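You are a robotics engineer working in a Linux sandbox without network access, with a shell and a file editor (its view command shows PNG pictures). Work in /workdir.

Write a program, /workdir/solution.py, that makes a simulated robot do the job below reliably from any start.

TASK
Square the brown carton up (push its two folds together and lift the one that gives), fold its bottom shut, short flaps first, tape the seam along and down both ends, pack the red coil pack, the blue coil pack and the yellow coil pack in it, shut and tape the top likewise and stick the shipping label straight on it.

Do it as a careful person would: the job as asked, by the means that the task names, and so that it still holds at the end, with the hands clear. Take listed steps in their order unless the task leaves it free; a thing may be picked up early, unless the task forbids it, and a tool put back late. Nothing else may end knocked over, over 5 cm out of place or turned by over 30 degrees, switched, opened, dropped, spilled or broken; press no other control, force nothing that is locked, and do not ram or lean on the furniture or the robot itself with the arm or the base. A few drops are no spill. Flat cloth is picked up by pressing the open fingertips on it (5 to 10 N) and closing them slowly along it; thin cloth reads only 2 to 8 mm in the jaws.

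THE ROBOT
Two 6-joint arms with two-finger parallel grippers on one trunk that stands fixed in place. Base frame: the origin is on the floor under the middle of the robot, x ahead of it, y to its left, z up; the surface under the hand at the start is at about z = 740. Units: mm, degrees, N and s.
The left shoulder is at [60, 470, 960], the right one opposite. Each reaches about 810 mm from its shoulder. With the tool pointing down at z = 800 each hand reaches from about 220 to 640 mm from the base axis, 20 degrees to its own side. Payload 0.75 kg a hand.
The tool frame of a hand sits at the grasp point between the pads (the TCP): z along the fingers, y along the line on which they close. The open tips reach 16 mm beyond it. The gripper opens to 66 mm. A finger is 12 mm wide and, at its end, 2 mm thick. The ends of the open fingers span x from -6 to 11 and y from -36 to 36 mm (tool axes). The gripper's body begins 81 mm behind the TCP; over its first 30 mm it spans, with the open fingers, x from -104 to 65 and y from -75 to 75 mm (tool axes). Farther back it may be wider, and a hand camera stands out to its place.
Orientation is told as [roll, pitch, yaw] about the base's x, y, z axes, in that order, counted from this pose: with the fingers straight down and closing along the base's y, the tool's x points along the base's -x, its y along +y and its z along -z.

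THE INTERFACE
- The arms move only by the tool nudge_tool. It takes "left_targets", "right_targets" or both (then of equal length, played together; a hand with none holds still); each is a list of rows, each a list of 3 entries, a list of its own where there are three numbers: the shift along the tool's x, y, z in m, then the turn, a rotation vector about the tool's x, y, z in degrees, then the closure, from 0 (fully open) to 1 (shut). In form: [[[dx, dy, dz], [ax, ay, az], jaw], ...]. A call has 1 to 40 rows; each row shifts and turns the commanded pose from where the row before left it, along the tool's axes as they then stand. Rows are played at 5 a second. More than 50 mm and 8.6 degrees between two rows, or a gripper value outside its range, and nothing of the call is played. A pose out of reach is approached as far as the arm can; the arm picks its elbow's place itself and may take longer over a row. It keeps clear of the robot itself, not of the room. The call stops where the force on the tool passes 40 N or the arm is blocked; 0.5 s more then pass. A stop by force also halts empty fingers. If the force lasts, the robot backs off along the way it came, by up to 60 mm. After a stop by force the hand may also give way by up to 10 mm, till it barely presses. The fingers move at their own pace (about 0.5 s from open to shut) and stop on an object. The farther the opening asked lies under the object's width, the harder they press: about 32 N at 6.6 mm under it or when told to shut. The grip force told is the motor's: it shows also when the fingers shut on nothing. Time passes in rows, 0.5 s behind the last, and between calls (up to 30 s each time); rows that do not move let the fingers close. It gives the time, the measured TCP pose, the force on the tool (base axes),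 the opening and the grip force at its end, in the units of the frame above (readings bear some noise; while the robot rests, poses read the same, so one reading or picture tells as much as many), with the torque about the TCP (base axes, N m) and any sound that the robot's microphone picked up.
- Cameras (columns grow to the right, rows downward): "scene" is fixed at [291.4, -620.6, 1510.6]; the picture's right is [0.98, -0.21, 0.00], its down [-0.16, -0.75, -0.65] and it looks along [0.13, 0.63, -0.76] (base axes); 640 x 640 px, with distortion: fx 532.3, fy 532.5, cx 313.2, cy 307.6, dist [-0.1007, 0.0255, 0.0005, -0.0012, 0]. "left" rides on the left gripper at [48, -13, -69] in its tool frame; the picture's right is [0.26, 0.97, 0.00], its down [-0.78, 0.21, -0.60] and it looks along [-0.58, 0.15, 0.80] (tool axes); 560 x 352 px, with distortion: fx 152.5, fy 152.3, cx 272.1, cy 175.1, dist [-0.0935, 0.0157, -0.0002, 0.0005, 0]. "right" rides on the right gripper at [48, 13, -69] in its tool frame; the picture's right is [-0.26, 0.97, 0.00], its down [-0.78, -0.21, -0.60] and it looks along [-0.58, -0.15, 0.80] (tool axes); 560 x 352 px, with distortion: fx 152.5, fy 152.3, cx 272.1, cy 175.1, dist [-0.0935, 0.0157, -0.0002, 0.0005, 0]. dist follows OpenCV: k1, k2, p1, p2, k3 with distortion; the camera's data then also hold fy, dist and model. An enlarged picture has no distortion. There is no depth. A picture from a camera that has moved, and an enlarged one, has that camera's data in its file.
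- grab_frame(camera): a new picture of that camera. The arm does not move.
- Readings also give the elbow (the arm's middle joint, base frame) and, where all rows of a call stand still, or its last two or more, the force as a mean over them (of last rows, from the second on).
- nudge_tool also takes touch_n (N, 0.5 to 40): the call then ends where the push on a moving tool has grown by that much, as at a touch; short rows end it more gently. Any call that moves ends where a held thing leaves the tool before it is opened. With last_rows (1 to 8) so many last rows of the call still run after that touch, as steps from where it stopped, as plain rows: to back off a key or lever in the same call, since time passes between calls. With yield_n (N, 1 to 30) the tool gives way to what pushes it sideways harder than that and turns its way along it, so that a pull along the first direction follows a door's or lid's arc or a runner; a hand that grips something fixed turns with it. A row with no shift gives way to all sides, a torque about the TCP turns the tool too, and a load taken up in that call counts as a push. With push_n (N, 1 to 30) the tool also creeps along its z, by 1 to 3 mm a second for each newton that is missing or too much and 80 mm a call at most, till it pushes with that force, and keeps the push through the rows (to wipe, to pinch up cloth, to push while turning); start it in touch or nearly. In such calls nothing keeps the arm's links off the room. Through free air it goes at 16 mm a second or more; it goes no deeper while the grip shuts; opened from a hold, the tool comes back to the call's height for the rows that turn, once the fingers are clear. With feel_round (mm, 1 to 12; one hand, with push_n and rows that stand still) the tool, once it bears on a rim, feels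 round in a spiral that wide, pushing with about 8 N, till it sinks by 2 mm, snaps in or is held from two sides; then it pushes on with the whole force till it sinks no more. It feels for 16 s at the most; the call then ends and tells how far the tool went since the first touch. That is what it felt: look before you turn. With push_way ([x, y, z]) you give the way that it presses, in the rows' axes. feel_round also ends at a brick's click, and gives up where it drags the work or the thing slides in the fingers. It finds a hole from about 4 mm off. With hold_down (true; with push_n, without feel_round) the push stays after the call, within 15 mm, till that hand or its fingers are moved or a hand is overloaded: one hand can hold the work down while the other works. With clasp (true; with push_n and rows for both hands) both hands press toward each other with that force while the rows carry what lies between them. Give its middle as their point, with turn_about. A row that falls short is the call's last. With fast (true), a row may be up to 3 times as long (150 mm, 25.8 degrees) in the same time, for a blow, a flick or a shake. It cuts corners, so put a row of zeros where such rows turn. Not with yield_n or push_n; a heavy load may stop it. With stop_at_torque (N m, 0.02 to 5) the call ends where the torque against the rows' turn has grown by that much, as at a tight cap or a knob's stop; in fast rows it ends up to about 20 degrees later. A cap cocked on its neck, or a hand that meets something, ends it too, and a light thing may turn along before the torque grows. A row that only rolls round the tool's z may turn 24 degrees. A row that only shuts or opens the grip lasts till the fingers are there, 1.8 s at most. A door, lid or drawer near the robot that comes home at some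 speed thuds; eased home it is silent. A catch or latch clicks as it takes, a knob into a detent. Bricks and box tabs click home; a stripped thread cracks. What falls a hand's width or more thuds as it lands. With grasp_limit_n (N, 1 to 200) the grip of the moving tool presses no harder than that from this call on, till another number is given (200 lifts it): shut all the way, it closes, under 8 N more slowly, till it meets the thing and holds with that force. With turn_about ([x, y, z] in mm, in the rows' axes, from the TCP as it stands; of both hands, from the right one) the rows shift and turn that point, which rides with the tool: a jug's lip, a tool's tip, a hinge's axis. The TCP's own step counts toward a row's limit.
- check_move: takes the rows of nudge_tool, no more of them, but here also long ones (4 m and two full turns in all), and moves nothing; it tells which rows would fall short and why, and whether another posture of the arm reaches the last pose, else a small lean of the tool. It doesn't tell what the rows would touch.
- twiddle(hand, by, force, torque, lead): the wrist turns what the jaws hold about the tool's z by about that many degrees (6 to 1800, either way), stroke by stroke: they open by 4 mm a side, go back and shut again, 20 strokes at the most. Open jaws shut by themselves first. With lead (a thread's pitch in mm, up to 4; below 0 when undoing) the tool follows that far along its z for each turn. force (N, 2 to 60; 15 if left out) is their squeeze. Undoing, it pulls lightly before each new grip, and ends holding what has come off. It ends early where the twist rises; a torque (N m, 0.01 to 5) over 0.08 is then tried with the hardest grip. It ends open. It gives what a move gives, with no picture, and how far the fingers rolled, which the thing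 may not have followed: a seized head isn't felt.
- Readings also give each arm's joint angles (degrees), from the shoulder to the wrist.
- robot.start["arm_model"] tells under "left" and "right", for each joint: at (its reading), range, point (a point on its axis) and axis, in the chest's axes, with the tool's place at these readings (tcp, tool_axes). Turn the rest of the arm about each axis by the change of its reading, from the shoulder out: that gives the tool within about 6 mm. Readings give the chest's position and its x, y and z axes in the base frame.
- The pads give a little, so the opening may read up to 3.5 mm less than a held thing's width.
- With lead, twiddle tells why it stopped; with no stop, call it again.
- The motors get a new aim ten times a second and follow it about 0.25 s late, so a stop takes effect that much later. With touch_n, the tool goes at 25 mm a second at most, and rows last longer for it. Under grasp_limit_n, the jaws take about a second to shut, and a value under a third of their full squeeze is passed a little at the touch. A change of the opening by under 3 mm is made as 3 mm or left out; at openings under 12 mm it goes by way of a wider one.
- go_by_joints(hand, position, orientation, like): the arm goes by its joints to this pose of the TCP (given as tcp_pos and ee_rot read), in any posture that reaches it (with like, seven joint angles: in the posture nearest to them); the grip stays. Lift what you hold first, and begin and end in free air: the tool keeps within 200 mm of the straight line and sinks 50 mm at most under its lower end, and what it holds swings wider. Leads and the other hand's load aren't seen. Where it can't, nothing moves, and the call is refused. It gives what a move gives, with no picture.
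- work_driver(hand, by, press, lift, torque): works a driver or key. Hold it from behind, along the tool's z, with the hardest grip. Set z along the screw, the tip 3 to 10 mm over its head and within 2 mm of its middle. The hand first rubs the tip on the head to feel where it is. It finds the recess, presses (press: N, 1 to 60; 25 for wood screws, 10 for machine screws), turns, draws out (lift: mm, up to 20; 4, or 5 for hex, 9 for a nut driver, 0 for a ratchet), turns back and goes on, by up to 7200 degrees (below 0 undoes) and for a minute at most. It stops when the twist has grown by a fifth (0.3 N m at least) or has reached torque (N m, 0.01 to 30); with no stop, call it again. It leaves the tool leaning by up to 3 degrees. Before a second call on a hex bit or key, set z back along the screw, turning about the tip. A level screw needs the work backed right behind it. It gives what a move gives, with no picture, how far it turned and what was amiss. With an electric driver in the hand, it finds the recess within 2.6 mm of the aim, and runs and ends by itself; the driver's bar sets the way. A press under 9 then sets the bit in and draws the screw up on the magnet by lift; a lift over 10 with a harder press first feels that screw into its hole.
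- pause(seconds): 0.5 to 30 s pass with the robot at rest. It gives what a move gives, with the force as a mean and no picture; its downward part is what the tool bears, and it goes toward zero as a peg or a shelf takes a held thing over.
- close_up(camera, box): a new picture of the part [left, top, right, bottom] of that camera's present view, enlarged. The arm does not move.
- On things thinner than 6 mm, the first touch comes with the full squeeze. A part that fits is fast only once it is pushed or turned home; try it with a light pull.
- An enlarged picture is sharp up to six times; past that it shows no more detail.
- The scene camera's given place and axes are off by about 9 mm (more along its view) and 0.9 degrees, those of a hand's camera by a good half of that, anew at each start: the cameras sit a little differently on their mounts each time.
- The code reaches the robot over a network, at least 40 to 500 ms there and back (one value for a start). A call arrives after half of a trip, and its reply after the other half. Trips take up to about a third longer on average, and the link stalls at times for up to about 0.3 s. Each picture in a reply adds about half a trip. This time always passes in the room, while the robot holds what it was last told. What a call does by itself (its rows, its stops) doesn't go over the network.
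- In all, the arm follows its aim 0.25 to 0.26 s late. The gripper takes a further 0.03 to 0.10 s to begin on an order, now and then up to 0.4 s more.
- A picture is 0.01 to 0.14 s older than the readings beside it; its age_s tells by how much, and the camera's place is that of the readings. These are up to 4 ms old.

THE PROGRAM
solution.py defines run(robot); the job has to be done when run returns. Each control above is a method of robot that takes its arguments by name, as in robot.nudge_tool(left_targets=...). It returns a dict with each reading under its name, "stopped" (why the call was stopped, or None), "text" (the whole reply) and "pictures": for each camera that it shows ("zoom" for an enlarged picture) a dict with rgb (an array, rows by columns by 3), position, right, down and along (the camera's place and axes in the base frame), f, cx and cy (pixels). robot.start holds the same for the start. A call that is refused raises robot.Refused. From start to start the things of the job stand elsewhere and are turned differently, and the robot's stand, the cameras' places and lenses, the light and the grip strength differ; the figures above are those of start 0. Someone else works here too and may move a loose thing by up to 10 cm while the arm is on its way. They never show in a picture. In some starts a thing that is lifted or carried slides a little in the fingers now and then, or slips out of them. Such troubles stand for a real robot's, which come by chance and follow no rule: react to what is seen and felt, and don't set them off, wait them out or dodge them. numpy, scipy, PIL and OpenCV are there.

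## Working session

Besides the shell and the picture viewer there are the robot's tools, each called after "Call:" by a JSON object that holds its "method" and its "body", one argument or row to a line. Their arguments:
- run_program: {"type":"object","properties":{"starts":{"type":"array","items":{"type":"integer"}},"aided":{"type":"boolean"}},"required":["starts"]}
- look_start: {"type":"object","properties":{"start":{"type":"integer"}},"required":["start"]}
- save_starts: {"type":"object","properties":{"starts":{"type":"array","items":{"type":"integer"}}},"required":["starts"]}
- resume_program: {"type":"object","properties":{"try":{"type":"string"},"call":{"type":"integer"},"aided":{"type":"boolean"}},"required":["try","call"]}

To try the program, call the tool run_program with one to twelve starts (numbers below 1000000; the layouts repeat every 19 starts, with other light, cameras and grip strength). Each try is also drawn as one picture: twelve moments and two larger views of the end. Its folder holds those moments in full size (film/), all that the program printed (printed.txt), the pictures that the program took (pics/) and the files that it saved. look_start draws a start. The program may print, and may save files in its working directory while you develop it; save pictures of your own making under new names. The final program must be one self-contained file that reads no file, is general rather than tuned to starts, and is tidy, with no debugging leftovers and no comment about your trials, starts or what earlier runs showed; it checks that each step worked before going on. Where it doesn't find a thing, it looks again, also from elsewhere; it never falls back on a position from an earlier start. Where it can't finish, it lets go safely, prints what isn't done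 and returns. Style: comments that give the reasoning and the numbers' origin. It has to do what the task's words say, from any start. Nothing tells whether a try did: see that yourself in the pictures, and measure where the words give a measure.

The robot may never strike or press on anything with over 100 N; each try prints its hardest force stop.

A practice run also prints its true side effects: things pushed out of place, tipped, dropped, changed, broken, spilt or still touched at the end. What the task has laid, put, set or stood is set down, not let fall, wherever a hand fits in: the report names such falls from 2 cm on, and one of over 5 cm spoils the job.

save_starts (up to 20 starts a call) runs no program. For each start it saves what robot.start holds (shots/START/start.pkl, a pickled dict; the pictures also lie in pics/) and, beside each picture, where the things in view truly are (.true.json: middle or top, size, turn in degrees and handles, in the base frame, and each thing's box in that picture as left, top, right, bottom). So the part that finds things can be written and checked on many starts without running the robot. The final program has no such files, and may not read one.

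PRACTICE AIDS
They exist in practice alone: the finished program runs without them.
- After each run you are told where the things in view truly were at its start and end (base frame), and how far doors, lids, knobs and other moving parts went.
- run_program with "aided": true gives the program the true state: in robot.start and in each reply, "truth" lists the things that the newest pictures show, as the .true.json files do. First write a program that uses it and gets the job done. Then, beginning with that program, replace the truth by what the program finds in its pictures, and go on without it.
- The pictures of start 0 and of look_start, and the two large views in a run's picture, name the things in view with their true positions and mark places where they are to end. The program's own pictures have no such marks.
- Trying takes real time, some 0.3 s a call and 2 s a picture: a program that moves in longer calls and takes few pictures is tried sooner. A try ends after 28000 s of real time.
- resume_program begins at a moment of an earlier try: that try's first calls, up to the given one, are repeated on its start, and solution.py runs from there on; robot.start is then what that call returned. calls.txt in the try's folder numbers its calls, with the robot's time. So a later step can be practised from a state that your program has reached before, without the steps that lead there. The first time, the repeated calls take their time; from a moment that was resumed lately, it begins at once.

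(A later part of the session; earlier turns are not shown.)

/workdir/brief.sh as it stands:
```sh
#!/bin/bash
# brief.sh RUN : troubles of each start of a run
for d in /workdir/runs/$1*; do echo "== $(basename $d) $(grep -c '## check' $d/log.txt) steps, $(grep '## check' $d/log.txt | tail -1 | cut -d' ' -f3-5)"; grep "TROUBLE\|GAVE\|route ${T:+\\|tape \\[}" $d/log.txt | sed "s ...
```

```bash
cd /workdir && cat parts/60_motion.py
```

```text
# ------------------------------------------------------------------------------------ moving

# The joints are springs with friction, so each aim is led by what the joint will lag: its load over its
# stiffness (N m per radian), and its friction (degrees) in the way it last moved. The robot carries
# only 71 % of its own weight by itself, and the shoulder's friction grows with its load.
STIFFNESS = vec(200, 80, 155, 46, 107, 22)
FRICTION = vec(0.13, 0.3, 0.45, 0.2, 0.25, 0.2)
FRICTION_BY_LOAD = vec(0, 0.12, 0, 0, 0, 0)
UNCARRIED = 0.29
ROW_SHIFT, ROW_TURN, ROWS = 48, 8.4, 40        # just under what a row and a call of nudge_tool may hold
CLEAR_FIELD = 10                               # a hand camera sees freely to 20 degrees either side of this angle to the tool's z
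NO_FORCE = (np.zeros(3), FINGERTIP)


class Stopped(Trouble):
    """The robot ended a move early."""


class Arm:
    """One arm's aim. Postures are those of a flawless arm, poses true ones; `joints` and `read` are readings.

    `holds` names what it carries, `load` is that thing's (weight, centre in tool axes) and `cargo` its
    balls. `push` is the (force, point in tool axes) with which the arm is to press on the work.
    """

    def __init__(self, hand, reply):
        self.hand = hand
        self.errors = np.zeros(12)
        self.aim = np.delete(reply[f'{hand}_joint angles'], 2)
        self.lead = np.zeros(6)
        self.opening = OPEN
        self.push, self.pushing = NO_FORCE, np.zeros(3)
        self.command = None
        self.unload()
        self.take(reply)

    def unload(self):
        self.holds, self.load, self.cargo = None, (0, FINGERTIP), np.zeros((0, 4))

    def take(self, reply):
        R = Rotation.from_euler('xyz', reply[f'{self.hand}_ee_rot'], degrees=True).as_matrix() @ FINGERS_DOWN
        self.read = Pose(vec(*reply[f'{self.hand}_tcp_pos']), R)
        self.width, self.force = reply[f'{self.hand}_gripper_width'], np.linalg.norm(reply[f'{self.hand}_ft_force'])
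        self.joints = nearest_posture(self.hand, *self.read[:2], np.delete(reply[f'{self.hand}_joint angles'], 2))

    @property
    def goal(self):
        return Pose(*forward(self.hand, self.aim)[:2], self.opening)

    @property
    def pose(self):
        return true_pose(self.hand, self.joints, self.errors)

    @property
    def tip(self):
        pose = self.pose
        return pose.p + pose.R @ FINGERTIP

    @property
    def offset(self):
        """How far the fingertips are from their goal: what they touch is not quite where it was thought."""
        goal = self.goal
        return self.tip - goal.p - goal.R @ FINGERTIP

    def aim_where_it_is(self):
        self.aim, self.lead = nearest_posture(self.hand, *self.pose[:2], self.joints), np.zeros(6)
        self.push, self.pushing = NO_FORCE, np.zeros(3)

    def balls(self, opening=None):
        return np.vstack([hand_balls(self.hand, self.width if opening is None else opening), self.cargo])

    def aim_at(self, posture):
        """Take a new aim; returns the pose to tell the robot so that the arm gets there."""
        self.lead = np.clip(self.lead + (posture - self.aim) / 0.25, -1, 1)
        self.aim = posture
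        chain = forward(self.hand, posture)
        own = own_weight_torques(self.hand, chain)
        extra = (joint_torques(self.hand, chain, chain.p + chain.R @ self.load[1], Z * self.load[0])
                 + joint_torques(self.hand, chain, chain.p + chain.R @ self.push[1], self.pushing))
        lag = self.lead * (FRICTION + FRICTION_BY_LOAD * np.abs(own + extra)) + np.degrees((UNCARRIED * own + extra) / STIFFNESS)
        return Pose(*forward(self.hand, joints_for(self.hand, posture, self.errors) + lag)[:2], self.opening)


class Body:
    """The robot: its two arms, its cameras and its ears."""

    def __init__(self, robot):
        self.robot = robot
        pictures = robot.start['pictures']
        self.arms = {hand: Arm(hand, robot.start) for hand in HANDS}
        self.left, self.right = self.arms.values()
        self.errors = np.zeros(len(ERROR_SPREAD))
        self.casts = {camera: colour_cast(picture['rgb']) for camera, picture in pictures.items()}
        self.mounts = {}
        for hand, arm in self.arms.items():
            camera = camera_pose(pictures[hand])
            self.mounts[hand] = Pose(arm.read.R.T @ (camera.p - arm.read.p), arm.read.R.T @ camera.R)
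        self.room = Room(pictures['scene']['position'])
        self.heard = []
        self.rows_a_call = ROWS

    def adopt(self, errors):
        self.errors = errors
        for hand, arm in self.arms.items():
            arm.errors = errors[ARM_ERRORS[hand]]
            arm.aim_where_it_is()

    def view(self, camera, picture):
        mount, joints = camera_pose(picture), None
        if camera in HANDS:
            pose, mount = mount, self.mounts[camera]
            R = pose.R @ mount.R.T
            joints = nearest_posture(camera, pose.p - R @ mount.p, R, self.arms[camera].joints)
        return View(camera, picture, mount, joints, self.casts[camera]).place(self.errors)

    def look(self, camera):
        return self.view(camera, self.robot.grab_frame(camera=camera)['pictures'][camera])

    def call(self, control, moving=(), **arguments):
        try:
            reply = getattr(self.robot, control)(**arguments)
        except self.robot.Refused as refusal:
            reply = {'stopped': f'refused: {refusal}'}
        else:
            for arm in self.arms.values():
                arm.take(reply)
            self.heard += [sound.strip() for line in reply['text'].splitlines() if line.startswith('heard:')
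                           for sound in line[6:].split(',')]
        if reply['stopped'] or 'out of reach' in reply['text']:
            for arm in moving:
                # The robot now holds the arm where it is, so its command is known but for the joints' friction.
                arm.aim_where_it_is()
                arm.command = arm.aim_at(arm.aim)
            raise Stopped(reply['stopped'] or 'a pose was out of reach')

    def pause(self, seconds):
        self.call('pause', seconds=seconds)

    def swing(self, arm, posture):
        """Go by the joints. This alone passes a straight wrist, and it makes the commanded pose known."""
        told = arm.aim_at(posture)
        self.call('go_by_joints', [arm], hand=arm.hand, position=told.p.tolist(),
                  orientation=Rotation.from_matrix(told.R @ FINGERS_DOWN).as_euler('xyz', degrees=True).tolist(),
                  like=np.insert(joints_for(arm.hand, posture, arm.errors), 2, 0).tolist())
        arm.command = told

    def play(self, tracks):
        """Take the arms through equally long lists of (posture, opening), a row or more for each."""
        for arm in tracks:
            if arm.command is None:
                self.swing(arm, arm.aim)
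        rows = {arm: [] for arm in tracks}
        count = len(next(iter(tracks.values())))
        for i, entries in enumerate(zip(*tracks.values())):
            told = {}
            for arm, (posture, arm.opening) in zip(tracks, entries):
                # A change of push is spread over the first five rows.
                arm.pushing = arm.pushing + (arm.push[0] - arm.pushing) / max(min(count, 5) - i, 1)
                told[arm] = arm.aim_at(posture)
            parts = max(rows_between(arm.command, pose, ROW_SHIFT, ROW_TURN) for arm, pose in told.items())
            for arm, pose in told.items():
                steps = [between(arm.command, pose, t) for t in np.linspace(0, 1, parts + 1)]
                rows[arm] += [[(a.R.T @ (b.p - a.p) / 1000).tolist(), turn_of(a.R.T @ b.R).tolist(), 1 - arm.opening / OPEN]
                              for a, b in zip(steps, steps[1:])]
                arm.command = pose
        for first in range(0, len(rows[arm]), self.rows_a_call):
            self.call('nudge_tool', tracks, **{f'{arm.hand}_targets': rows[arm][first:first + self.rows_a_call] for arm in tracks})

    def move(self, paths, step=25, turn=5.5, settle=0):
        """Straight moves of one or both hands through lists of poses, by `step` mm and `turn` degrees a row."""
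        arms = [self.arms[hand] for hand in paths]
        tracks = {arm: [(arm.aim, arm.opening)] for arm in arms}
        previous = [arm.goal for arm in arms]
        for poses in zip(*paths.values()):
            parts = max(rows_between(a, b, step, turn) for a, b in zip(previous, poses))
            for track, arm, a, b in zip(tracks.values(), arms, previous, poses):
                opening = track[-1][1] if b.opening is None else float(b.opening)
                for t in np.linspace(0, 1, parts + 1)[1:]:
                    posture = nearest_posture(arm.hand, *between(a, b, t)[:2], track[-1][0])
                    if np.abs(posture - track[-1][0]).max() > 70 or posture[2] < ELBOW_OFFSET + 8 \
                            or (np.clip(posture, *JOINT_RANGE) != posture).any():
                        raise Trouble(f'the {arm.hand} arm cannot follow its path')
                    track.append((posture, opening))
            previous = poses
        self.play({arm: track[1:] + track[-1:] * settle for arm, track in tracks.items()})

    def go(self, hand, *poses, **pace):
        self.move({hand: poses}, **pace)

    def shift(self, hand, by, **pace):
        self.go(hand, shifted(self.arms[hand].goal, by), **pace)

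    def grip(self, hand, opening):
        """Open or shut the fingers; with their delay they need four rows. Returns the width they reach."""
        self.go(hand, self.arms[hand].goal._replace(opening=opening), settle=3)
        return self.arms[hand].width

    def feel_down(self, poses):
        """Lower hands through their poses, 2 mm at a time, till something stops them. Returns how far from the poses that was."""
        found = {}
        for up in range(3, -12, -2):
            heights = {hand: self.arms[hand].tip[2] for hand in poses if hand not in found}
            self.move({hand: [shifted(poses[hand], Z * up)] for hand in heights}, settle=1)
            for hand, height in heights.items():
                arm = self.arms[hand]
                if height - arm.tip[2] < 0.7 and arm.offset[2] > 1.8:
                    found[hand] = Z * (up + arm.offset[2])
            if len(found) == len(poses):
                return found
        raise Trouble('the fingers do not find the table')

    def press_together(self, yaw, force, lift=0):
        """Have the hands press toward each other along a carton at this yaw, and upward, from their next move on."""
        for hand, arm in self.arms.items():
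            arm.push = (-SIDE[hand] * heading(yaw) * force + Z * lift, FINGERTIP)

    def relax(self):
        """Have both hands stop pressing with their next move."""
        self.left.push = self.right.push = NO_FORCE

    def distance_for(self, hand, but=()):
        """Distance from the room and from the other arm, as a function of points."""
        other = self.arms[OTHER[hand]]
        centres, radii = arm_balls(other.hand, other.aim, other.balls())

        def distance(points):
            apart = np.sqrt(np.maximum((points ** 2).sum(-1)[..., None] - 2 * points @ centres.T + (centres ** 2).sum(1), 0))
            return np.minimum(self.room.distance(points, but), (apart - radii).min(-1))
        return distance

    def travel(self, hand, posture, opening=None):
        """A free move, round whatever is in the way; what is carried tilts by some 25 degrees at most.
        The fingers take their opening on the way."""
        arm = self.arms[hand]
        opening = arm.opening if opening is None else float(opening)
        route = find_route(hand, arm.aim, posture, arm.balls(max(opening, arm.width)), self.distance_for(hand),
                           0.45 if arm.holds else 2)
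        track = []
        for a, b in zip(route, route[1:]):
            postures = np.linspace(a, b, int(np.abs((b - a) * vec(1.3, 1.3, 1.3, 1, 1, 1)).sum() / 11) + 2)
            if a[4] * b[4] < 0:
                enter, leave = np.clip((np.sign(a[4]) * vec(20, -20) - a[4]) / (b[4] - a[4]), 0, 1)
                track += [(q, opening) for q in np.linspace(a, a + (b - a) * enter, int(len(postures) * enter) + 2)]
                self.play({arm: track})
                self.swing(arm, a + (b - a) * leave)
                track, postures = [], np.linspace(arm.aim, b, int(len(postures) * (1 - leave)) + 2)
            track += [(q, opening) for q in postures[1:]]
        self.play({arm: track + track[-1:]})

    def back_off(self, hand):
        """Let go of a flap or a handle, and draw the hand out of the work. What it carries is lifted straight up."""
        arm = self.arms[hand]
        points, radii = arm_balls(hand, arm.aim, arm.balls())
        if (self.distance_for(hand)(points) - radii).min() < CLEARANCE:
            if not arm.holds:
                self.grip(hand, min(arm.width + 24, OPEN))
                self.shift(hand, Z * 10 - arm.goal.R[:, 2] * 45, step=10)
            self.shift(hand, Z * 70, step=15)
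        arm.command = None

    def approach(self, hand, poses):
        """Travel to the first of the poses, in the posture that suits all of them."""
        postures, room = room_along(hand, *stacked(poses))
        best = np.argmax(np.minimum(room, 15) - np.abs(postures[:, 0] - self.arms[hand].aim).sum(1) / 60)
        if room[best] < -20:
            raise Trouble(f'the {hand} arm does not reach the work')
        self.travel(hand, postures[best, 0], poses[0].opening)

    def viewpoints(self, hand, target, distance, slants):
        """Postures, clear of everything, from which the hand's camera sees the target past the fingers;
        `slants` are degrees from straight down. Also the cameras' bearings."""
        grid = vec(*itertools.product(range(0, 360, 20), slants, range(0, 360, 30)))
        R = about(2, grid[:, 0]) @ about(1, grid[:, 1]) @ about(2, grid[:, 2]) @ FINGERS_DOWN
        camera = target - R[..., 2] * distance
        R = R @ about(1, CLEAR_FIELD)
        postures = inverse(hand, camera - R @ self.mounts[hand].p, R).reshape(-1, 6)
        bearings = np.tile(grid[:, 0], 2)
        usable = (room_in_joints(postures) > 8) & (np.abs(postures[:, 4]) > 25)
        postures, bearings = postures[usable], bearings[usable]
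        points, radii = arm_balls(hand, postures, self.arms[hand].balls(OPEN))
        clear = (self.distance_for(hand)(points) - radii).min(1) > CLEARANCE + 5
        return postures[clear], bearings[clear]

    def look_at(self, hand, shape, distance, slants, side=None, past=Boxes()):
        """A picture of the shape from a handy viewpoint that shows most of it `past` another, if may be from the bearing `side`."""
        points = shape.samples(60)
        for slants in (slants, range(0, 70, 11)):
            postures, bearings = self.viewpoints(hand, points.mean(0), distance, slants)
            if len(postures):
                break
        else:
            raise Trouble(f'the {hand} camera has no place to look from')
        tool = forward(hand, postures)
        rays = unit(points - (tool.p + tool.R @ self.mounts[hand].p)[:, None])
        seen = rays @ tool.R
        shown = np.abs(np.degrees(np.arctan2(-seen[..., 0], seen[..., 2])) - CLEAR_FIELD) < 20
        shown &= past.miss(np.tile(points, (len(rays), 1)), rays.reshape(-1, 3)).reshape(shown.shape) > 30
        effort = np.abs(postures - self.arms[hand].aim).sum(1) / 10 - 100 * shown.mean(1)
        if side is not None:
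            effort += np.abs(wrapped(bearings - side))
        self.travel(hand, postures[effort.argmin()])
        return self.look(hand)


def rows_between(a, b, step, turn):
    return max(1, math.ceil(max(np.linalg.norm(b.p - a.p) / step, np.linalg.norm(turn_of(a.R.T @ b.R)) / turn) - 1e-6))


def stacked(poses):
    return np.array([pose.p for pose in poses]), np.array([pose.R for pose in poses])
```

```bash
cd /workdir && cat parts/50_room.py; cat src/whole.py; cat src/rig.py; W=220 ./brief.sh 111
```

```text
# ----------------------------------------------------------------------------- keeping clear

CELL = 10
GRID = np.stack(np.meshgrid(np.arange(120, 1000, CELL), np.arange(-1000, 800, CELL), [TABLE], indexing='ij'), -1)[:, :, 0]
CLUTTER_TOP = TABLE + 160                      # heaps of cloth stand up to 145 high
CLEARANCE = 25                                 # kept on free moves: several times the arm's lag and sag


def on_grid(values, points):
    cells = np.moveaxis((points[..., :2] - GRID[0, 0, :2]) / CELL, -1, 0)
    return ndimage.map_coordinates(values, cells, order=1, mode='nearest')


def signed_distance(region):
    """Distance from a region of the grid, below 0 within it."""
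    if not region.any():
        return np.full(region.shape, 1e3)
    outside, inside = ndimage.distance_transform_edt(~region), ndimage.distance_transform_edt(region)
    return np.where(region, 0.5 - inside, outside - 0.5) * CELL


class Room:
    """What the arms must not meet: the table, the robot, the things of the job by name, and clutter,
    which is whatever else hides the table. Until the table is mapped, all of it counts as cluttered."""

    def __init__(self, scene_camera):
        self.fixed = PLATFORM + block(*scene_camera, (160, 160, 160))
        for shoulder in SHOULDER.values():
            self.fixed += block(*shoulder - Z * 60, (190, 190, 240))
        self.things = {}
        self.caution = 0                       # mm of clearance that plans allow over the usual
        self.from_clutter = np.full(GRID.shape[:2], -1e3)
        self.from_table = np.full(GRID.shape[:2], -1e3)

    def supposing(self, name, thing):
        """The room as it would be with a thing elsewhere."""
        room = copy.copy(self)
        room.things = {**self.things, name: thing.bulk()}
        return room

    def map_table(self, views):
        green = np.any([view.read(ndimage.binary_erosion(view.mask('table')), GRID) for view in views], 0)
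        green = ndimage.binary_opening(green)
        table = cv2.fillConvexPoly(np.zeros(green.shape, np.uint8), cv2.convexHull(cv2.findNonZero(np.uint8(green))), 1) > 0
        # Known things hide a little more than they stand on, and slivers along the edge are no clutter.
        known = sum(self.things.values(), Boxes()).distance(GRID) < 35
        self.from_clutter = signed_distance(ndimage.binary_opening(table & ~green & ~known, iterations=2))
        self.from_table = signed_distance(table)

    def on_bare_table(self, origin, rays):
        """Which lines of sight end well inside the table's edge and pass the other things by. The floor,
        the tape roll and a pack's shaded side all have nearly the carton's colour."""
        ends = origin + rays * (TABLE - origin[2]) / np.minimum(rays[:, 2:], -1e-3)
        others = sum((shape for name, shape in self.things.items() if name != 'carton'), Boxes())
        return (on_grid(self.from_table, ends) < -15) & (others.miss(origin, rays) > 10)

    def above_table(self, points, but=()):
        """Distance of points from all that stands on or by the table, but the named things."""
        shapes = sum((shape for name, shape in self.things.items() if name not in but), self.fixed)
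        aside, above = on_grid(self.from_clutter, points), points[..., 2] - CLUTTER_TOP
        clutter = np.hypot(np.maximum(aside, 0), np.maximum(above, 0)) + np.minimum(np.maximum(aside, above), 0)
        return np.minimum(shapes.distance(points), clutter)

    def distance(self, points, but=()):
        return np.minimum(self.above_table(points, but), points[..., 2] - TABLE)


def find_route(hand, start, goal, tool_balls, distance, sway=2):
    """Postures that lead from start to goal, joined by straight moves of the joints, clear of
    everything by CLEARANCE; near the two ends only by as much as those allow. The upward direction
    in tool axes strays from those at the ends by `sway`, or by more where there is no such way.

    Shortest paths are tried through a net of postures above and between the ends, and only the
    links on such a path are checked.
    """
    ends = np.stack([start, goal])
    end_points, radii = arm_balls(hand, ends, tool_balls)
    end_room, end_ups = distance(end_points) - radii, forward(hand, ends).R[:, 2]

    def clear(postures):
        points, ups = arm_balls(hand, postures, tool_balls)[0], forward(hand, postures).R[:, 2]
        allowed = (end_room[:, None] - 3 + 0.15 / scatter ** 2 * np.linalg.norm(points - end_points[:, None], axis=-1)).min(0)
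        return ((distance(points) - radii >= np.minimum(allowed, CLEARANCE)).all(1) & (points[..., 2].max(1) < 1420)
                & (np.abs(ups - np.clip(ups, end_ups.min(0), end_ups.max(0))).max(1) < sway * scatter))

    raised = [nearest_posture(hand, p + Z * up - R[:, 2] * back, R, q) for q in ends for p, R in [forward(hand, q)[:2]]
              for up, back in ((0, 0), (50, 0), (110, 0), (180, 0), (20, 50), (80, 60))]
    rng = np.random.default_rng(0)
    for scatter in (1, 1.6, 2.4):
        blends = start + rng.random((200, 1)) * (goal - start)
        nodes = np.vstack([raised, blends + rng.normal(vec(0, -8, -5, 0, 0, 0), vec(10, 12, 12, 15, 15, 15) * scatter, (200, 6))])
        # The robot may refuse to pass a straight wrist while other joints move, so that is done between twin postures.
        twins = [np.where(np.arange(6) == 4, bend, nodes[:90]) for bend in (-23, 23) if start[4] * goal[4] < 0]
        nodes = np.vstack([nodes, *twins])
        nodes = np.vstack([ends, nodes[clear(nodes) & (room_in_joints(nodes) > 3) & (np.abs(nodes[:, 4]) > 22)]])
        gaps = (nodes[:, None] - nodes) * vec(1, 1, 1, 0.6, 0.6, 0.4)
        costs = np.linalg.norm(gaps, axis=-1) + 8
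        costs[(np.outer(nodes[:, 4], nodes[:, 4]) < 0) & (np.abs(np.delete(gaps, 4, -1)).max(-1) > 0.1)] = 0
        checked = set()
        for _ in range(400):
            before = dijkstra(costs, indices=0, return_predecessors=True)[1]
            path = [1]
            while path[-1] > 0:
                path.append(before[path[-1]])
            if path[-1] < 0:
                break
            for a, b in zip(path, path[1:]):
                if (a, b) not in checked and not clear(np.linspace(nodes[a], nodes[b], int(costs[a, b] / 2))).all():
                    costs[a, b] = costs[b, a] = 0
                    break
                checked.add((a, b))
            else:
                return nodes[path[::-1]]
    raise Trouble(f'no clear way for the {hand} arm')


def room_along(hand, p, R):
    """For runs of poses (along the last axis but the vector's), each of the two postures and the
    degrees it has to spare: from the joints' limits, and from a straight wrist, which cannot be steered."""
    postures = inverse(hand, p, R)
    room = np.minimum(room_in_joints(postures), np.abs(postures[..., 4]) - 5).min(-1)
    jumps = np.abs(np.diff(postures, axis=-2)).max((-1, -2), initial=0)
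    return postures, np.where(jumps < 130, room, -90)


import sys; sys.path.insert(0,'/workdir/src')
from rig import *
def run(robot):
    if isinstance(robot,Dry):
        f=sorted(glob.glob(f"/workdir/runs/*_start{os.environ['START']}/state_s1.pkl"))
        J=resume(robot,f[-1].split('/')[3],'s1') if f else resume(robot,'069_start'+os.environ['START'],'survey'); first=1; job.TRIES=1
        rs=job.__dict__.setdefault('_rs',job.relay_spot)
        def spot(room): x=rs(room); log('~ relay',int(x[0])); return x
        job.relay_spot=spot; log('=== start',os.environ['START'])
    else: J=begin(robot); first=0
    watch_bring(J); watch_route(J); watch_tape(J); watch_steps(J,first)
"""dev rig around job.py: logging, truth, checkpoints, dry runs"""
import sys,os,pickle,time,traceback,json,glob; sys.path.insert(0,'/workdir'); sys.path.insert(0,'/workdir/tmp')
import job
from job import *
from show import save,draw,classes
_log=None
def log(*a):
    global _log
    if _log is None: _log=open('log.txt','a')
    print(*a,file=_log,flush=True)
class Spy:
    def __init__(s,robot,n=0):
        s.r=robot; s.n=n; s.T={}; s.start=robot.start; s.Refused=robot.Refused; s.note(robot.start); s.dry=isinstance(robot,Dry)
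    def note(s,r):
        s.last=r; s.seen=[]
        for t in r.get('truth') or []: s.T[t['name']]=t; s.seen.append(t['name'])
    def __getattr__(s,name):
        def f(**k):
            s.n+=1; r=getattr(s.r,name)(**k); s.note(r)
            if 'left_ft_force' in r and not s.dry:
                f=[np.linalg.norm(r[h+'_ft_force']) for h in HANDS]
                if max(f)>30: log(f'[{s.n}] force',vec(*f).round(),[x.name+str(x.lineno) for x in traceback.extract_stack() if x.filename.endswith('job.py')][:2])
            if r.get('stopped') or 'out of reach' in r['text']: log(f'[{s.n}] !!',[l[:230] for l in r['text'].split('\n') if l.startswith('stopped') or 'out of reach' in l])
            odd=[w for l in r['text'].split('\n') if l.startswith('heard:') for w in l[6:].split(',') if w.strip()!='rip']
            if odd: log(f'[{s.n}] heard',odd)
            return r
        return f
class Dry:
    dry=True
    class Refused(Exception): pass
    def __init__(s,start): s.start=start; s.r={k:v for k,v in start.items() if k!='pictures'}; s.r['text']=''; s.rows=0
    def fill(s):
        s.r['stopped']=None
        for h,a in s.body.arms.items():
            c=forward(h,joints_for(h,a.aim,a.errors)); s.r[h+'_tcp_pos']=c.p; s.r[h+'_ft_force']=[0,0,0]; s.r[h+'_ee_rot']=Rotation.from_matrix(c.R@FINGERS_DOWN).as_euler('xyz',degrees=True); s.r[h+'_joint angles']=np.insert(joints_for(h,a.aim,a.errors),2,0); s.r[h+'_gripper_width']=max(a.opening,52 if a.holds in COLOURS else 22)
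        return dict(s.r)
    def nudge_tool(s,**k):
        for v in k.values():
            if isinstance(v,list):
                assert 0<len(v)<=40
                for d,a,j in v: assert np.linalg.norm(d)<=.05 and np.linalg.norm(a)<=8.6 and 0<=j<=1
                n=len(v)
        s.rows+=n; return s.fill()
    def go_by_joints(s,**k): return s.fill()
    def pause(s,**k): return s.fill()
    def grab_frame(s,camera):
        p=dict(s.start['pictures'][camera])
        if camera in HANDS:
            a=s.body.arms[camera]; m=s.body.mounts[camera]; R=a.read.R@m.R; p.update(position=a.read.p+a.read.R@m.p,right=R[:,0],down=R[:,1],along=R[:,2])
        return {'pictures':{camera:p},'text':'','stopped':None}
def begin(robot,state=None):
    if state is None: J=Job(Spy(robot))
    else:
        J,n,T=pickle.load(open(state,'rb')); J.body.robot=Spy(robot,n); J.body.robot.T={**T,**J.body.robot.T}
    if isinstance(robot,Dry): robot.body=J.body
    return J
def checkpoint(J,name):
    s=J.body.robot; J.body.robot=None; pickle.dump((J,s.n,s.T),open(f'state_{name}.pkl','wb')); J.body.robot=s; log('## checkpoint',name,'call',s.n,'t',s.last.get('time'))
def pack_views(views): return [(v.camera,cv2.imencode('.png',v.rgb)[1],v.mount,v.joints,v.lens,v.distortion) for v in views]
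def unpack_views(P,casts,errors):
    return [View(c,dict(rgb=cv2.imdecode(im,1),f=K[0,0],fy=K[1,1],cx=K[0,2],cy=K[1,2],dist=d),m,q,casts[c]).place(errors) for c,im,m,q,K,d in P]
def err(a): return a.pose.p+a.pose.R@FINGERTIP-a.goal.p-a.goal.R@FINGERTIP
def gauge(c,T):
    """truth frame -> the program's frame, from the flat carton"""
    t=T['brown carton']; return (c.centre-75*c.along)*vec(1,1,0),vec(*t['centre'][:2],0),c.yaw-t['yaw']
def true_of(G,t,dyaw=0,key='centre'): return G[0]+about(2,G[2])@(vec(*t[key])-G[1]),t.get('yaw',0)+G[2]+dyaw
def versus(G,thing,t,dyaw=0):
    if thing is None: return 'NONE'
    if t is None: return f'({thing.x:.0f},{thing.y:.0f},{thing.yaw:.0f})'
    p,a=true_of(G,t,dyaw); return str(vec(thing.x-p[0],thing.y-p[1],wrapped(thing.yaw-a,180)))
def truecarton(J):
    """truth in the program's frame: centre, yaw, wall, hinge angles"""
    s=J.body.robot
    if s.dry or not s.T: return ''
    T={n[13:]:s.T[n] for n in s.seen if n.startswith('brown carton')}; G=J.G
    ang=' '.join(''.join(w[0] for w in k.split()[:2]).replace('fb','Fb').replace('ft','Ft')+str(round(t['now'])) for k,t in sorted(T.items(),key=lambda a:a[0].split()[1:2]) if 'now' in t and k not in('back wall','right wall'))
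    if 'left wall' in T and 'right wall' in T:
        l,r=(true_of(G,T[k])[0] for k in('left wall','right wall')); return f"true {(l+r)/2} {bearing(r-l):.1f} {ang}"
    return 'true ? '+ang
def cs(c): return f"({c.x:.1f},{c.y:.1f}) {c.yaw:.1f} w{c.wall:.0f} f{vec(*c.flaps).round().astype(int)}"
def watch(J):
    """log each measurement"""
    def wrap(c,views,room,span=0):
        f,share=_fc(c,views,room,span); J.body.robot.views=views
        log(f'[{J.body.robot.n}] seen',cs(f),f'{share:.2f}','d',(f.centre-c.centre)[:2].round(),truecarton(J))
        pickle.dump(dict(views=pack_views(views),casts=J.body.casts,errors=J.body.errors,expected=c,found=f,room=room,T={n:J.body.robot.T[n] for n in J.body.robot.seen}),open(f'm{J.body.robot.n:03d}.pkl','wb'))
        return f,share
    job.find_carton=wrap
    if J.body.robot.dry:
        job.Body.feel_down=lambda b,p:{h:np.zeros(3) for h in p}
        job.find_held_pack=lambda v,c:PACK_HOLD; job.find_carton=lambda c,v,r,span=0:(c,1); job.find=lambda t,*a:t
_fc=job.find_carton

def resume(robot,run,name):
    import re
    J=begin(robot,f'/workdir/runs/{run}/state_{name}.pkl')
    if not hasattr(J,'G'): J.G=gauge(J.carton,J.body.robot.T)
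    for k in SOUGHT:
        t=J.things[k]; J.things[k]=SOUGHT[k].thing.moved(t.x,t.y,t.yaw)
    watch(J); watch_find(J); return upgrade(J)
def guarded(J,f):
    try: f()
    except Trouble as e:
        log('TROUBLE',e,[l.strip().split(', ',1)[1] for l in traceback.format_exc().split('\n') if 'job.py' in l])
        if J.body.robot.dry: raise
def feel(J,tag='',hands=HANDS,truth=True):
    s=J.body.robot; F={h:vec(*s.last.get(h+'_ft_force',(0,0,0))).round().astype(int) for h in hands}
    if truth and not s.dry: s.grab_frame(camera='scene')
    log(f'[{s.n}]',tag,*[f'{h[0]} F{F[h]} off{J.body.arms[h].offset.round().astype(int)} w{J.body.arms[h].width:.1f}' for h in hands],truecarton(J) if truth else '')
def trueroller(J,R):
    """true roller (way, across, up), lean, and the carton's shift"""
    s=J.body.robot; s.grab_frame(camera='scene'); g=s.T['red tape gun']; c=true_of(J.G,g)[0]; h=J.G[0]+about(2,J.G[2])@(vec(*g['handles'][0])-J.G[1])
    A=J.body.right.pose.R@R.held(0).R; A=Rotation.align_vectors([unit(c-h),A[:,2]],[unit(vec(93,18,0)),Z],weights=[100,1])[0].as_matrix()
    r=(c+A@ROLLER-R.carton.point(0,0,TOP))@R.axes; t=s.T['brown carton']; m=true_of(J.G,t)[0]+R.carton.across*77
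    return f"true {r.round().astype(int)} lean {math.degrees(math.atan2(A[:,0]@R.axes[:,0],-A[2,0])):.0f} carton {((m-R.carton.centre)@R.axes).round().astype(int)}"
def watch_roller(J,truth=True):
    go=job.Roller.go
    def wrap(R,way,up,lean,push=(0,0),twist=0,trim=0,**k):
        h=go(R,way,up,lean,push,twist,trim,**k); s=J.body.robot
        if s.dry: return ['rip','snap']
        F=vec(*s.last['right_ft_force'])@R.axes
        log(f'[{s.n}] {way:.0f} {up:.0f} {lean} F{push} lack{R.lack.round().astype(int)} tw{R.twist:.1f} b{R.bias.round().astype(int)} f{F.round().astype(int)}',trueroller(J,R) if truth else '',' '.join(h)); return h
    job.Roller.go=wrap
    def held(v):
        x=(72,0) if J.body.robot.dry else _fh(v); log('hold',x); return x
    job.find_held_gun=held
_fh=job.find_held_gun
def viewof(J,path):
    p=json.load(open(path[:-4]+'.json')); p['rgb']=cv2.imread(path)[...,::-1].copy(); return J.body.view(path[:-4].split('_')[-1],p)
def state(run,name): return upgrade(pickle.load(open(f'/workdir/runs/{run}/state_{name}.pkl','rb'))[0])
def watch_find(J):
    def wrap(thing,views,masks,span,turn):
        f=_f(thing,views,masks,span,turn); s=J.body.robot
        name={gun_masks:'red tape gun',label_masks:'shipping label',tray_masks:'grey pack tray'}.get(masks) or getattr(masks,'keywords',{}).get('colour','label')+' coil pack'
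        if masks.__class__ is partial and 'colour' not in masks.keywords: name='shipping label'
        log(f'[{s.n}] find',name,span,None if f is None else f'({f.x:.0f},{f.y:.0f},{f.yaw:.0f})',versus(J.G,f,s.T.get(name),0 if 'gun' in name else 90) if f is not None and name in s.seen else ''); return f
    def held(v,c): h=_fp(v,c); log(f'[{J.body.robot.n}] hold',c,h if h is None else h.round()); return h
    if not J.body.robot.dry: job.find=wrap; job.find_held_pack=held
_fp=job.find_held_pack
_f=job.find
def watch_steps(J,first=0,last=99):
    """the whole job with a checkpoint before each step"""
    steps=J.steps(); rec=job.__dict__.setdefault('_rec',job.Job.recover)
    def recover(s):
        e=sys.exc_info(); log(f'[{s.body.robot.n}] recover'); rec(s)
    job.Job.recover=recover
    for i,(what,step) in enumerate(steps):
        if not first<=i<=last: continue
        def logged():
            try: step()
            except Trouble as e:
                log(f'[{J.body.robot.n}] TROUBLE {what}:',e,[l.strip().split(', ')[2][3:]+l.strip().split(', ')[1][5:] for l in traceback.format_exc().split('\n') if 'job.py' in l]); raise
        if not J.attempt(what,logged):
            log('GAVE UP',what); J.give_up(); return False
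        if i==0:
            if J.body.robot.T: J.G=gauge(J.carton,J.body.robot.T)
            watch(J); watch_find(J)
        checkpoint(J,f's{i+1}')
    return True
def upgrade(J):
    for a in J.body.arms.values(): a.__dict__.setdefault('holds',None); a.__dict__.setdefault('force',0)
    J.body.__dict__.setdefault('rows_a_call',ROWS); J.room.__dict__.setdefault('caution',0)
    for k,v in dict(gun_home=None,views=[],or_else=[],handle_width=21.7,hold=(72,0),label_laid=False).items(): J.__dict__.setdefault(k,v)
    return J
def watch_tape(J):
    """one line for each pass"""
    go,fin=job.__dict__.setdefault('_ro',(job.Roller.go,job.Roller.finish))
    def wrap(R,way,up,lean,push=(0,0),*a,**k):
        h=go(R,way,up,lean,push,*a,**k)
        if J.body.robot.dry: return ['rip','snap']
        R.__dict__.setdefault('tr',[]).append(f"{way:.0f},{up:.0f}"+(f"F{push[0]}" if push[0] and not push[1] else '')+':'+''.join(x[0] for x in h)+(f"!{R.lack.round().astype(int)}" if abs(R.lack).max()>9 else '')); return h
    def finish(R):
        try: fin(R)
        finally: log(f'[{J.body.robot.n}] tape',vec(*R.hold).round(),R.bias.round(),' '.join(x for x in getattr(R,'tr',[]) if x[-1]!=':'))
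    job.Roller.go=wrap; job.Roller.finish=finish
    if J.body.robot.dry:
        job.find_held_gun=lambda v: (72,0); job.is_taped=lambda c,v: True
def start_of(robot):
    p=robot.start['left_tcp_pos']
    return os.environ.get('START')
def watch_route(J):
    fr=job.__dict__.setdefault('_fr',job.find_route)
    def wrap(hand,start,goal,balls,distance,sway=2):
        try: return fr(hand,start,goal,balls,distance,sway)
        except Trouble:
            pts,r=arm_balls(hand,np.stack([start,goal]),balls); room=J.room
            for q,p in zip((start,goal),pts):
                d={n:s.distance(p)-r for n,s in {**room.things,'fixed':room.fixed}.items()}; d['table']=p[:,2]-TABLE-r; d['all']=distance(p)-r
                log('  route',hand,q.round(),{n:(int(v.min()),int(v.argmin())) for n,v in d.items() if v.min()<25},len(balls))
            s=J.body.robot; J.body.robot=None; pickle.dump((J,hand,start,goal,balls,sway),open(f'route_{os.environ.get("START","")}.pkl','wb')); J.body.robot=s
            raise
    job.find_route=wrap
def watch_bring(J):
    _bring=job.__dict__.setdefault('_b',job.Job.bring)
    def bring(s,yaws,runs,cargo=(),avoid=Boxes(),**k):
        c0=s.carton; c=_bring(s,yaws,runs,cargo,avoid,**k); log('~',getattr(runs,'__name__','')[:4],f'{c.x:.0f},{c.y:.0f},{c.yaw:.0f}' if c is not c0 else '',int(min(room_for(s.room,runs(c),HERE,cargo),room_for_carton(s.room,c,HERE,avoid))[0])); return c
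    job.Job.bring=bring
def carry_on(robot,run,i,last=99):
    J=resume(robot,run,f's{i}'); watch_bring(J); watch_route(J); watch_tape(J); watch_steps(J,i,last); return J
def spy_moves(J,truth=False):
    mv=job.Body.move
    def move(b,paths,**k):
        try: mv(b,paths,**k)
        finally: feel(J,str(traceback.extract_stack()[-2].lineno),hands=list(paths),truth=truth)
    job.Body.move=move
def flat_truth(J):
    s=J.body.robot; s.grab_frame(camera='scene'); t=s.T['brown carton']; p,a=true_of(J.G,t)
    return p+heading(a)*75,a
class Slow(Exception): pass
def timed(J,limit=60,rows=40):
    """log real time of calls; abort when the simulation crawls"""
    J.body.rows_a_call=rows; call=job.__dict__.setdefault('_call',job.Body.call)
    def wrap(b,control,moving=(),**k):
        t=time.time(); t0=b.robot.__dict__.get('tl')
        try: call(b,control,moving,**k)
        finally:
            dt=time.time()-t; t1=b.robot.last.get('time'); b.robot.tl=t1
            if t0 and t1: J.times=getattr(J,'times',[])+[f'{[x.lineno for x in traceback.extract_stack() if x.filename.endswith("job.py") and x.lineno>1700 and x.name!='logged'][-1:]}'[1:-1]+f':{dt/(t1-t0):.1f}']
            if dt>limit: log('SLOW',dt); raise Slow()
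    job.Body.call=wrap
def label_truth(J,tag=''):
    s=J.body.robot; s.grab_frame(camera='scene'); t=s.T.get('shipping label'); c=J.carton
    if 'shipping label' in s.seen: p,a=true_of(J.G,t); d=p-c.point(0,0,TOP); log(tag,'label',vec(d@c.along,d@c.across,d[2]).round(1),round(wrapped(a-c.yaw,90),1),t.get('size'),truecarton(J))
== 111_start3002 18 steps, s18 call 907
[485] TROUBLE pack the yellow pack: a pack has not gone down ['pack2223', 'set_pack_down2195']
  route right [ 48.  28.  94. -10.  29.  60.] {'carton': (9, 3), 'all': (9, 3)} 40
  route right [22.  2. 88.  0. 90. 22.] {} 40
== 111_start3005 18 steps, s18 call 822
[697] TROUBLE tape the top: stopped in row 7 (right hand):  at 40 N  ['seal2130', 'put_gun2085', 'go1059', 'move1056', 'play1038', 'call1005']
== 111_start3006 2 steps, s2 call 53
[94] TROUBLE square the carton up: stopped in row 6 (right hand):  at 40 N  ['square1853', 'move1056', 'play1038', 'call1005']
[124] TROUBLE square the carton up: the fingers are not on the folds ['square1865']
[156] TROUBLE square the carton up: stopped in row 2 (right hand):  at 40 N  ['square1855', 'feel_down1074', 'move1056', 'play1038', 'call1005']
[187] TROUBLE square the carton up: the fingers slipped off the fold ['square1882']
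[218] TROUBLE square the carton up: the fingers are not on the folds ['square1865']
GAVE UP square the carton up
== 111_start3007 9 steps, s9 call 336
[362] TROUBLE pack the red pack: the red has been moved ['pack2218', 'take_pack2175', 'approach1790']
[383] TROUBLE pack the red pack: stopped in row 5 (right hand):  at 40 N  ['pack2218', 'take_pack2178', 'go1059', 'move1056', 'play1038', 'call1005']
[423] TROUBLE pack the red pack: stopped in row 6 (left hand):  at 45 N  ['pack2216', 'take_pack2179', 'go1059', 'move1056', 'play1038', 'call1005']
[449] TROUBLE pack the red pack: the fingers missed the red pack ['pack2216', 'take_pack2181']
[475] TROUBLE pack the red pack: the fingers missed the red pack ['pack2216', 'take_pack2181']
GAVE UP pack the red pack
== 111_start3008 18 steps, s18 call 809
[349] TROUBLE stand it upright: stopped in row 5 (left hand):  at 40 N  ['stand_upright2163', 'tumble1913', 'move1056', 'play1038', 'call1005']
== 111_start3011 18 steps, s18 call 1063
[203] TROUBLE square the carton up: the fingers slipped off the fold ['square1882']
[667] TROUBLE pack the red pack: the red has been moved ['pack2218', 'take_pack2175', 'approach1790']
== 111_start3012 18 steps, s18 call 786
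[684] TROUBLE put the gun back: a pose was out of reach ['return_gun2139', 'slide_gun1816', 'grip_gun1800', 'go1059', 'move1056', 'play1038', 'call1005']
== 111_start3014 18 steps, s18 call 748
== 111_start3015 18 steps, s18 call 810
[486] TROUBLE pack the yellow pack: stopped in row 5 (left hand): the held thing left the tool ['pack2216', 'take_pack2185', 'go1059', 'move1056', 'play1038', 'call1005']
== 111_start3018 18 steps, s18 call 798
== 111_start3019 18 steps, s18 call 774
== 111_start3020 18 steps, s18 call 798
[346] TROUBLE lay it on its side: a pose was out of reach ['lay_on_side2151', 'tumble1913', 'move1056', 'play1038', 'call1005']
```

```bash
cd /workdir && cut -c1-230 runs/111_start3006/log.txt; echo; cut -c1-230 runs/111_start3007/log.txt | tail -60; ls runs/111_start3006 | head -30
```

```text
## checkpoint s1 call 38 t None
[41] find red tape gun 130 (301,-504,-89) [0.2 0.4 0.7]
[49] find red tape gun 60 (300,-504,-89) [-0.3 -0.3  0.1]
[53] find red tape gun 130 (312,-525,-79) [-0.6  0.1  0.6]
## checkpoint s2 call 53 t None
[71] seen (319.8,-184.0) -90.3 w2 f[0 0 0 0] 1.00 d [-0.  6.] true ? lb0 bb0 Fb0 lt0 bt0 Ft0 lw2
[88] seen (319.8,-186.7) -90.2 w2 f[0 0 0 0] 1.00 d [0. 3.] true ? lb0 bb0 Fb0 lt0 bt0 Ft0 lw2
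[94] !! ['stopped in row 6 (right hand): the force on the tool passed its limit at 40 N (the readings are from after the stop); the commanded pose is now the measured one']
[94] TROUBLE square the carton up: stopped in row 6 (right hand): the force on the tool passed its limit at 40 N (the readings are from after the stop); the commanded pose is now the measured one ['square1853', 'move1056', 'play10
[94] recover
[110] seen (319.6,-186.4) -90.0 w2 f[0 0 0 0] 0.99 d [-0.  0.] true ? lb0 bb0 Fb0 bt0 lt0 Ft0 lw2
[118] force [ 9. 33.] ['attempt2326', 'square1853']
[119] force [13. 34.] ['attempt2326', 'square1855']
[120] force [10. 35.] ['attempt2326', 'square1855']
[121] force [11. 34.] ['attempt2326', 'square1855']
[122] force [15. 34.] ['attempt2326', 'square1855']
[123] force [18. 33.] ['attempt2326', 'square1855']
[124] TROUBLE square the carton up: the fingers are not on the folds ['square1865']
[124] recover
[140] seen (320.0,-194.0) -90.3 w2 f[0 0 0 0] 1.00 d [ 0. -8.] true ? lb0 bb0 Fb0 lt0 bt0 Ft0 lw2
[154] force [21. 31.] ['attempt2326', 'square1855']
[155] force [21. 33.] ['attempt2326', 'square1855']
[156] !! ['stopped in row 2 (right hand): the force on the tool passed its limit at 40 N (the readings are from after the stop); the commanded pose is now the measured one']
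[156] TROUBLE square the carton up: stopped in row 2 (right hand): the force on the tool passed its limit at 40 N (the readings are from after the stop); the commanded pose is now the measured one ['square1855', 'feel_down1074', '
[156] recover
[172] seen (320.1,-193.7) -90.3 w2 f[0 0 0 0] 1.00 d [0. 0.] true ? lb0 Fb0 bb0 bt0 lt0 Ft0 lw2
[187] TROUBLE square the carton up: the fingers slipped off the fold ['square1882']
[187] recover
[203] seen (320.3,-203.2) -90.5 w2 f[0 0 0 0] 0.99 d [ 0. -9.] true ? lb0 bb0 Fb0 bt0 lt0 Ft0 lw2
[218] TROUBLE square the carton up: the fingers are not on the folds ['square1865']
GAVE UP square the carton up
[218] recover
[234] seen (320.8,-207.6) -91.8 w2 f[0 0 0 0] 0.99 d [ 1. -4.] true ? lb0 bb0 Fb0 lt0 bt0 Ft0 lw2

## checkpoint s6 call 168 t None
[189] seen (370.1,-188.0) -35.0 w90 f[85 85 45 68] 0.95 d [ 1. -1.] true [ 371.5 -188.2  866. ] -34.5 lb86 Fb44 rb86 bb44 lt0 rt0 Ft0 lw90
~ tapi 370,-188,-35 8
[192] find red tape gun 130 (354,-603,-50) [-0.9 -0.3 -0.2]
[200] find red tape gun 60 (354,-603,-50) [-1.3 -0.3  0.8]
[256] heard [' snap']
[257] tape [73.  5.] [ 3. -1. -5.] -146,-43:![  5  -3 -14] -128,-43F5:r -128,-29F8:![-10   2   1] -128,-10F8:r -101,16:r -96,16:r -50,16:r 25,16:rrrrr 70,16:rr 82,16:r 96,16:r 128,-6F-12:r![ 2  1 10] 128,-43F-14:r 128,-43F-12:s 16
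[267] find red tape gun 130 (353,-603,-50) [-2.5 -0.5 -0.5]
[275] seen (369.2,-188.5) -34.4 w89 f[90 90 87 79] 0.87 d [-1. -0.] true [ 371.5 -188.7  866. ] -34.3 lb90 rb90 Fb90 bb90 lt0 rt0 Ft0 lw90
## checkpoint s7 call 277 t None
[296] seen (362.6,-168.5) -80.1 w90 f[90 90 89 87] 0.95 d [ 3. -0.] true [ 363.8 -168.8  866. ] -79.5 lb90 rb90 Fb90 bb90 lt0 rt0 Ft0 lw90
~ <lam 363,-169,-80 21
[318] seen (371.2,-170.8) -79.7 w89 f[90 90 90 90] 0.94 d [ 1. -1.] true [ 371.8 -170.7  819. ] -79.5 lb90 bb90 rb90 Fb90 lt0 bt1 rt0 lw90
## checkpoint s8 call 318 t None
[336] seen (453.0,-170.4) -90.2 w90 f[3 0 2 1] 0.95 d [ 3. -0.] true [ 453.8 -171.2  792. ] -89.8 lb90 bb90 lt0 rt0 bt1 Ft0 lw90
## checkpoint s9 call 336 t None
~ pack  15
[339] find red coil pack 130 (424,308,2) [ 4.1  3.2 -0.3]
[344] find red coil pack 8 (420,306,3) [-0.6  0.9  0.5]
[348] hold red [30.  9. 26.]
[350] hold red [30.  9. 26.]
[358] find red coil pack 130 (318,-4,-2) [-3.5 -1.8 -0.2]
[362] TROUBLE pack the red pack: the red has been moved ['pack2218', 'take_pack2175', 'approach1790']
[362] recover
[372] seen (454.1,-171.2) -89.7 w90 f[1 0 0 2] 0.99 d [ 1. -1.] true [ 453.8 -171.2  792. ] -89.8 lb90 rb90 bb90 lt0 rt0 bt1 Ft0 lw90
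~ pack  2
[377] find red coil pack 130 (405,-20,-2) [-2.9 -1.7 -0.4]
[382] find red coil pack 8 (409,-19,-1) [ 1.  -0.6 -0.1]
[383] !! ['stopped in row 5 (right hand): the force on the tool passed its limit at 40 N (the readings are from after the stop); the commanded pose is now the measured one']
[383] TROUBLE pack the red pack: stopped in row 5 (right hand): the force on the tool passed its limit at 40 N (the readings are from after the stop); the commanded pose is now the measured one ['pack2218', 'take_pack2178', 'go105
[383] recover
[396] seen (459.6,-178.7) -89.7 w90 f[3 0 2 2] 0.99 d [ 5. -8.] true [ 459.4 -178.6  792. ] -89.6 rb90 lb90 rt0 lt2 bt1 Ft0 lw90
[413] seen (459.1,-191.4) -90.2 w91 f[4 1 2 1] 0.98 d [-0. -3.] true [ 460.1 -191.6  792. ] -89.8 lb90 rb90 lt1 rt0 bt1 Ft0 lw90
~ pack 459,-191,-90 5
[416] find red coil pack 130 (406,-15,-2) [-2.   3.5 -1.1]
[421] find red coil pack 8 (408,-17,-1) [-0.3  0.8  0.1]
[422] force [30.  5.] ['attempt2326', 'pack2216']
[423] !! ['stopped in row 6 (left hand): the force on the tool passed its limit at 45 N (the readings are from after the stop); the commanded pose is now the measured one']
[423] TROUBLE pack the red pack: stopped in row 6 (left hand): the force on the tool passed its limit at 45 N (the readings are from after the stop); the commanded pose is now the measured one ['pack2216', 'take_pack2179', 'go1059
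[423] recover
[436] seen (468.0,-198.0) -91.0 w90 f[3 0 0 2] 0.97 d [ 9. -7.] true [ 468.1 -198.   792. ] -90.9 lb90 rb90 bb90 rt0 lt2 bt1 Ft0 lw90
~ pack  -4
[441] find red coil pack 130 (406,-17,-1) [-2.3  1.7  0. ]
[446] find red coil pack 8 (407,-18,-1) [-0.5  0.7 -0. ]
[448] force [36.  3.] ['attempt2326', 'pack2216']
[449] force [33.  3.] ['attempt2326', 'pack2216']
[449] TROUBLE pack the red pack: the fingers missed the red pack ['pack2216', 'take_pack2181']
[449] recover
[450] force [34.  3.] ['attempt2325', 'recover2308']
[462] seen (462.2,-201.8) -93.9 w90 f[2 1 0 1] 0.95 d [-6. -4.] true [ 462.7 -202.1  792. ] -93.7 lb90 rb90 lt0 rt0 bt-1 Ft0 lw90
~ pack  1
[467] find red coil pack 130 (405,-16,-1) [-2.8  2.2 -0.1]
[472] find red coil pack 8 (408,-17,-1) [-0.3  0.8  0. ]
[474] force [37.  4.] ['attempt2326', 'pack2216']
[475] force [33.  4.] ['attempt2326', 'pack2216']
[475] TROUBLE pack the red pack: the fingers missed the red pack ['pack2216', 'take_pack2181']
GAVE UP pack the red pack
[475] recover
[476] force [32.  4.] ['give_up2334', 'recover2308']
[488] seen (458.9,-204.9) -95.7 w90 f[2 1 0 2] 0.93 d [-3. -3.] true [ 458.7 -204.6  792. ] -95.7 lb90 rb90 lt0 rt0 bt-1 Ft0 lw90
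calls.txt
film
film.png
log.txt
m071.pkl
m088.pkl
m110.pkl
m140.pkl
m172.pkl
m203.pkl
m234.pkl
pics
printed.txt
solution.py
state_s1.pkl
state_s2.pkl
```

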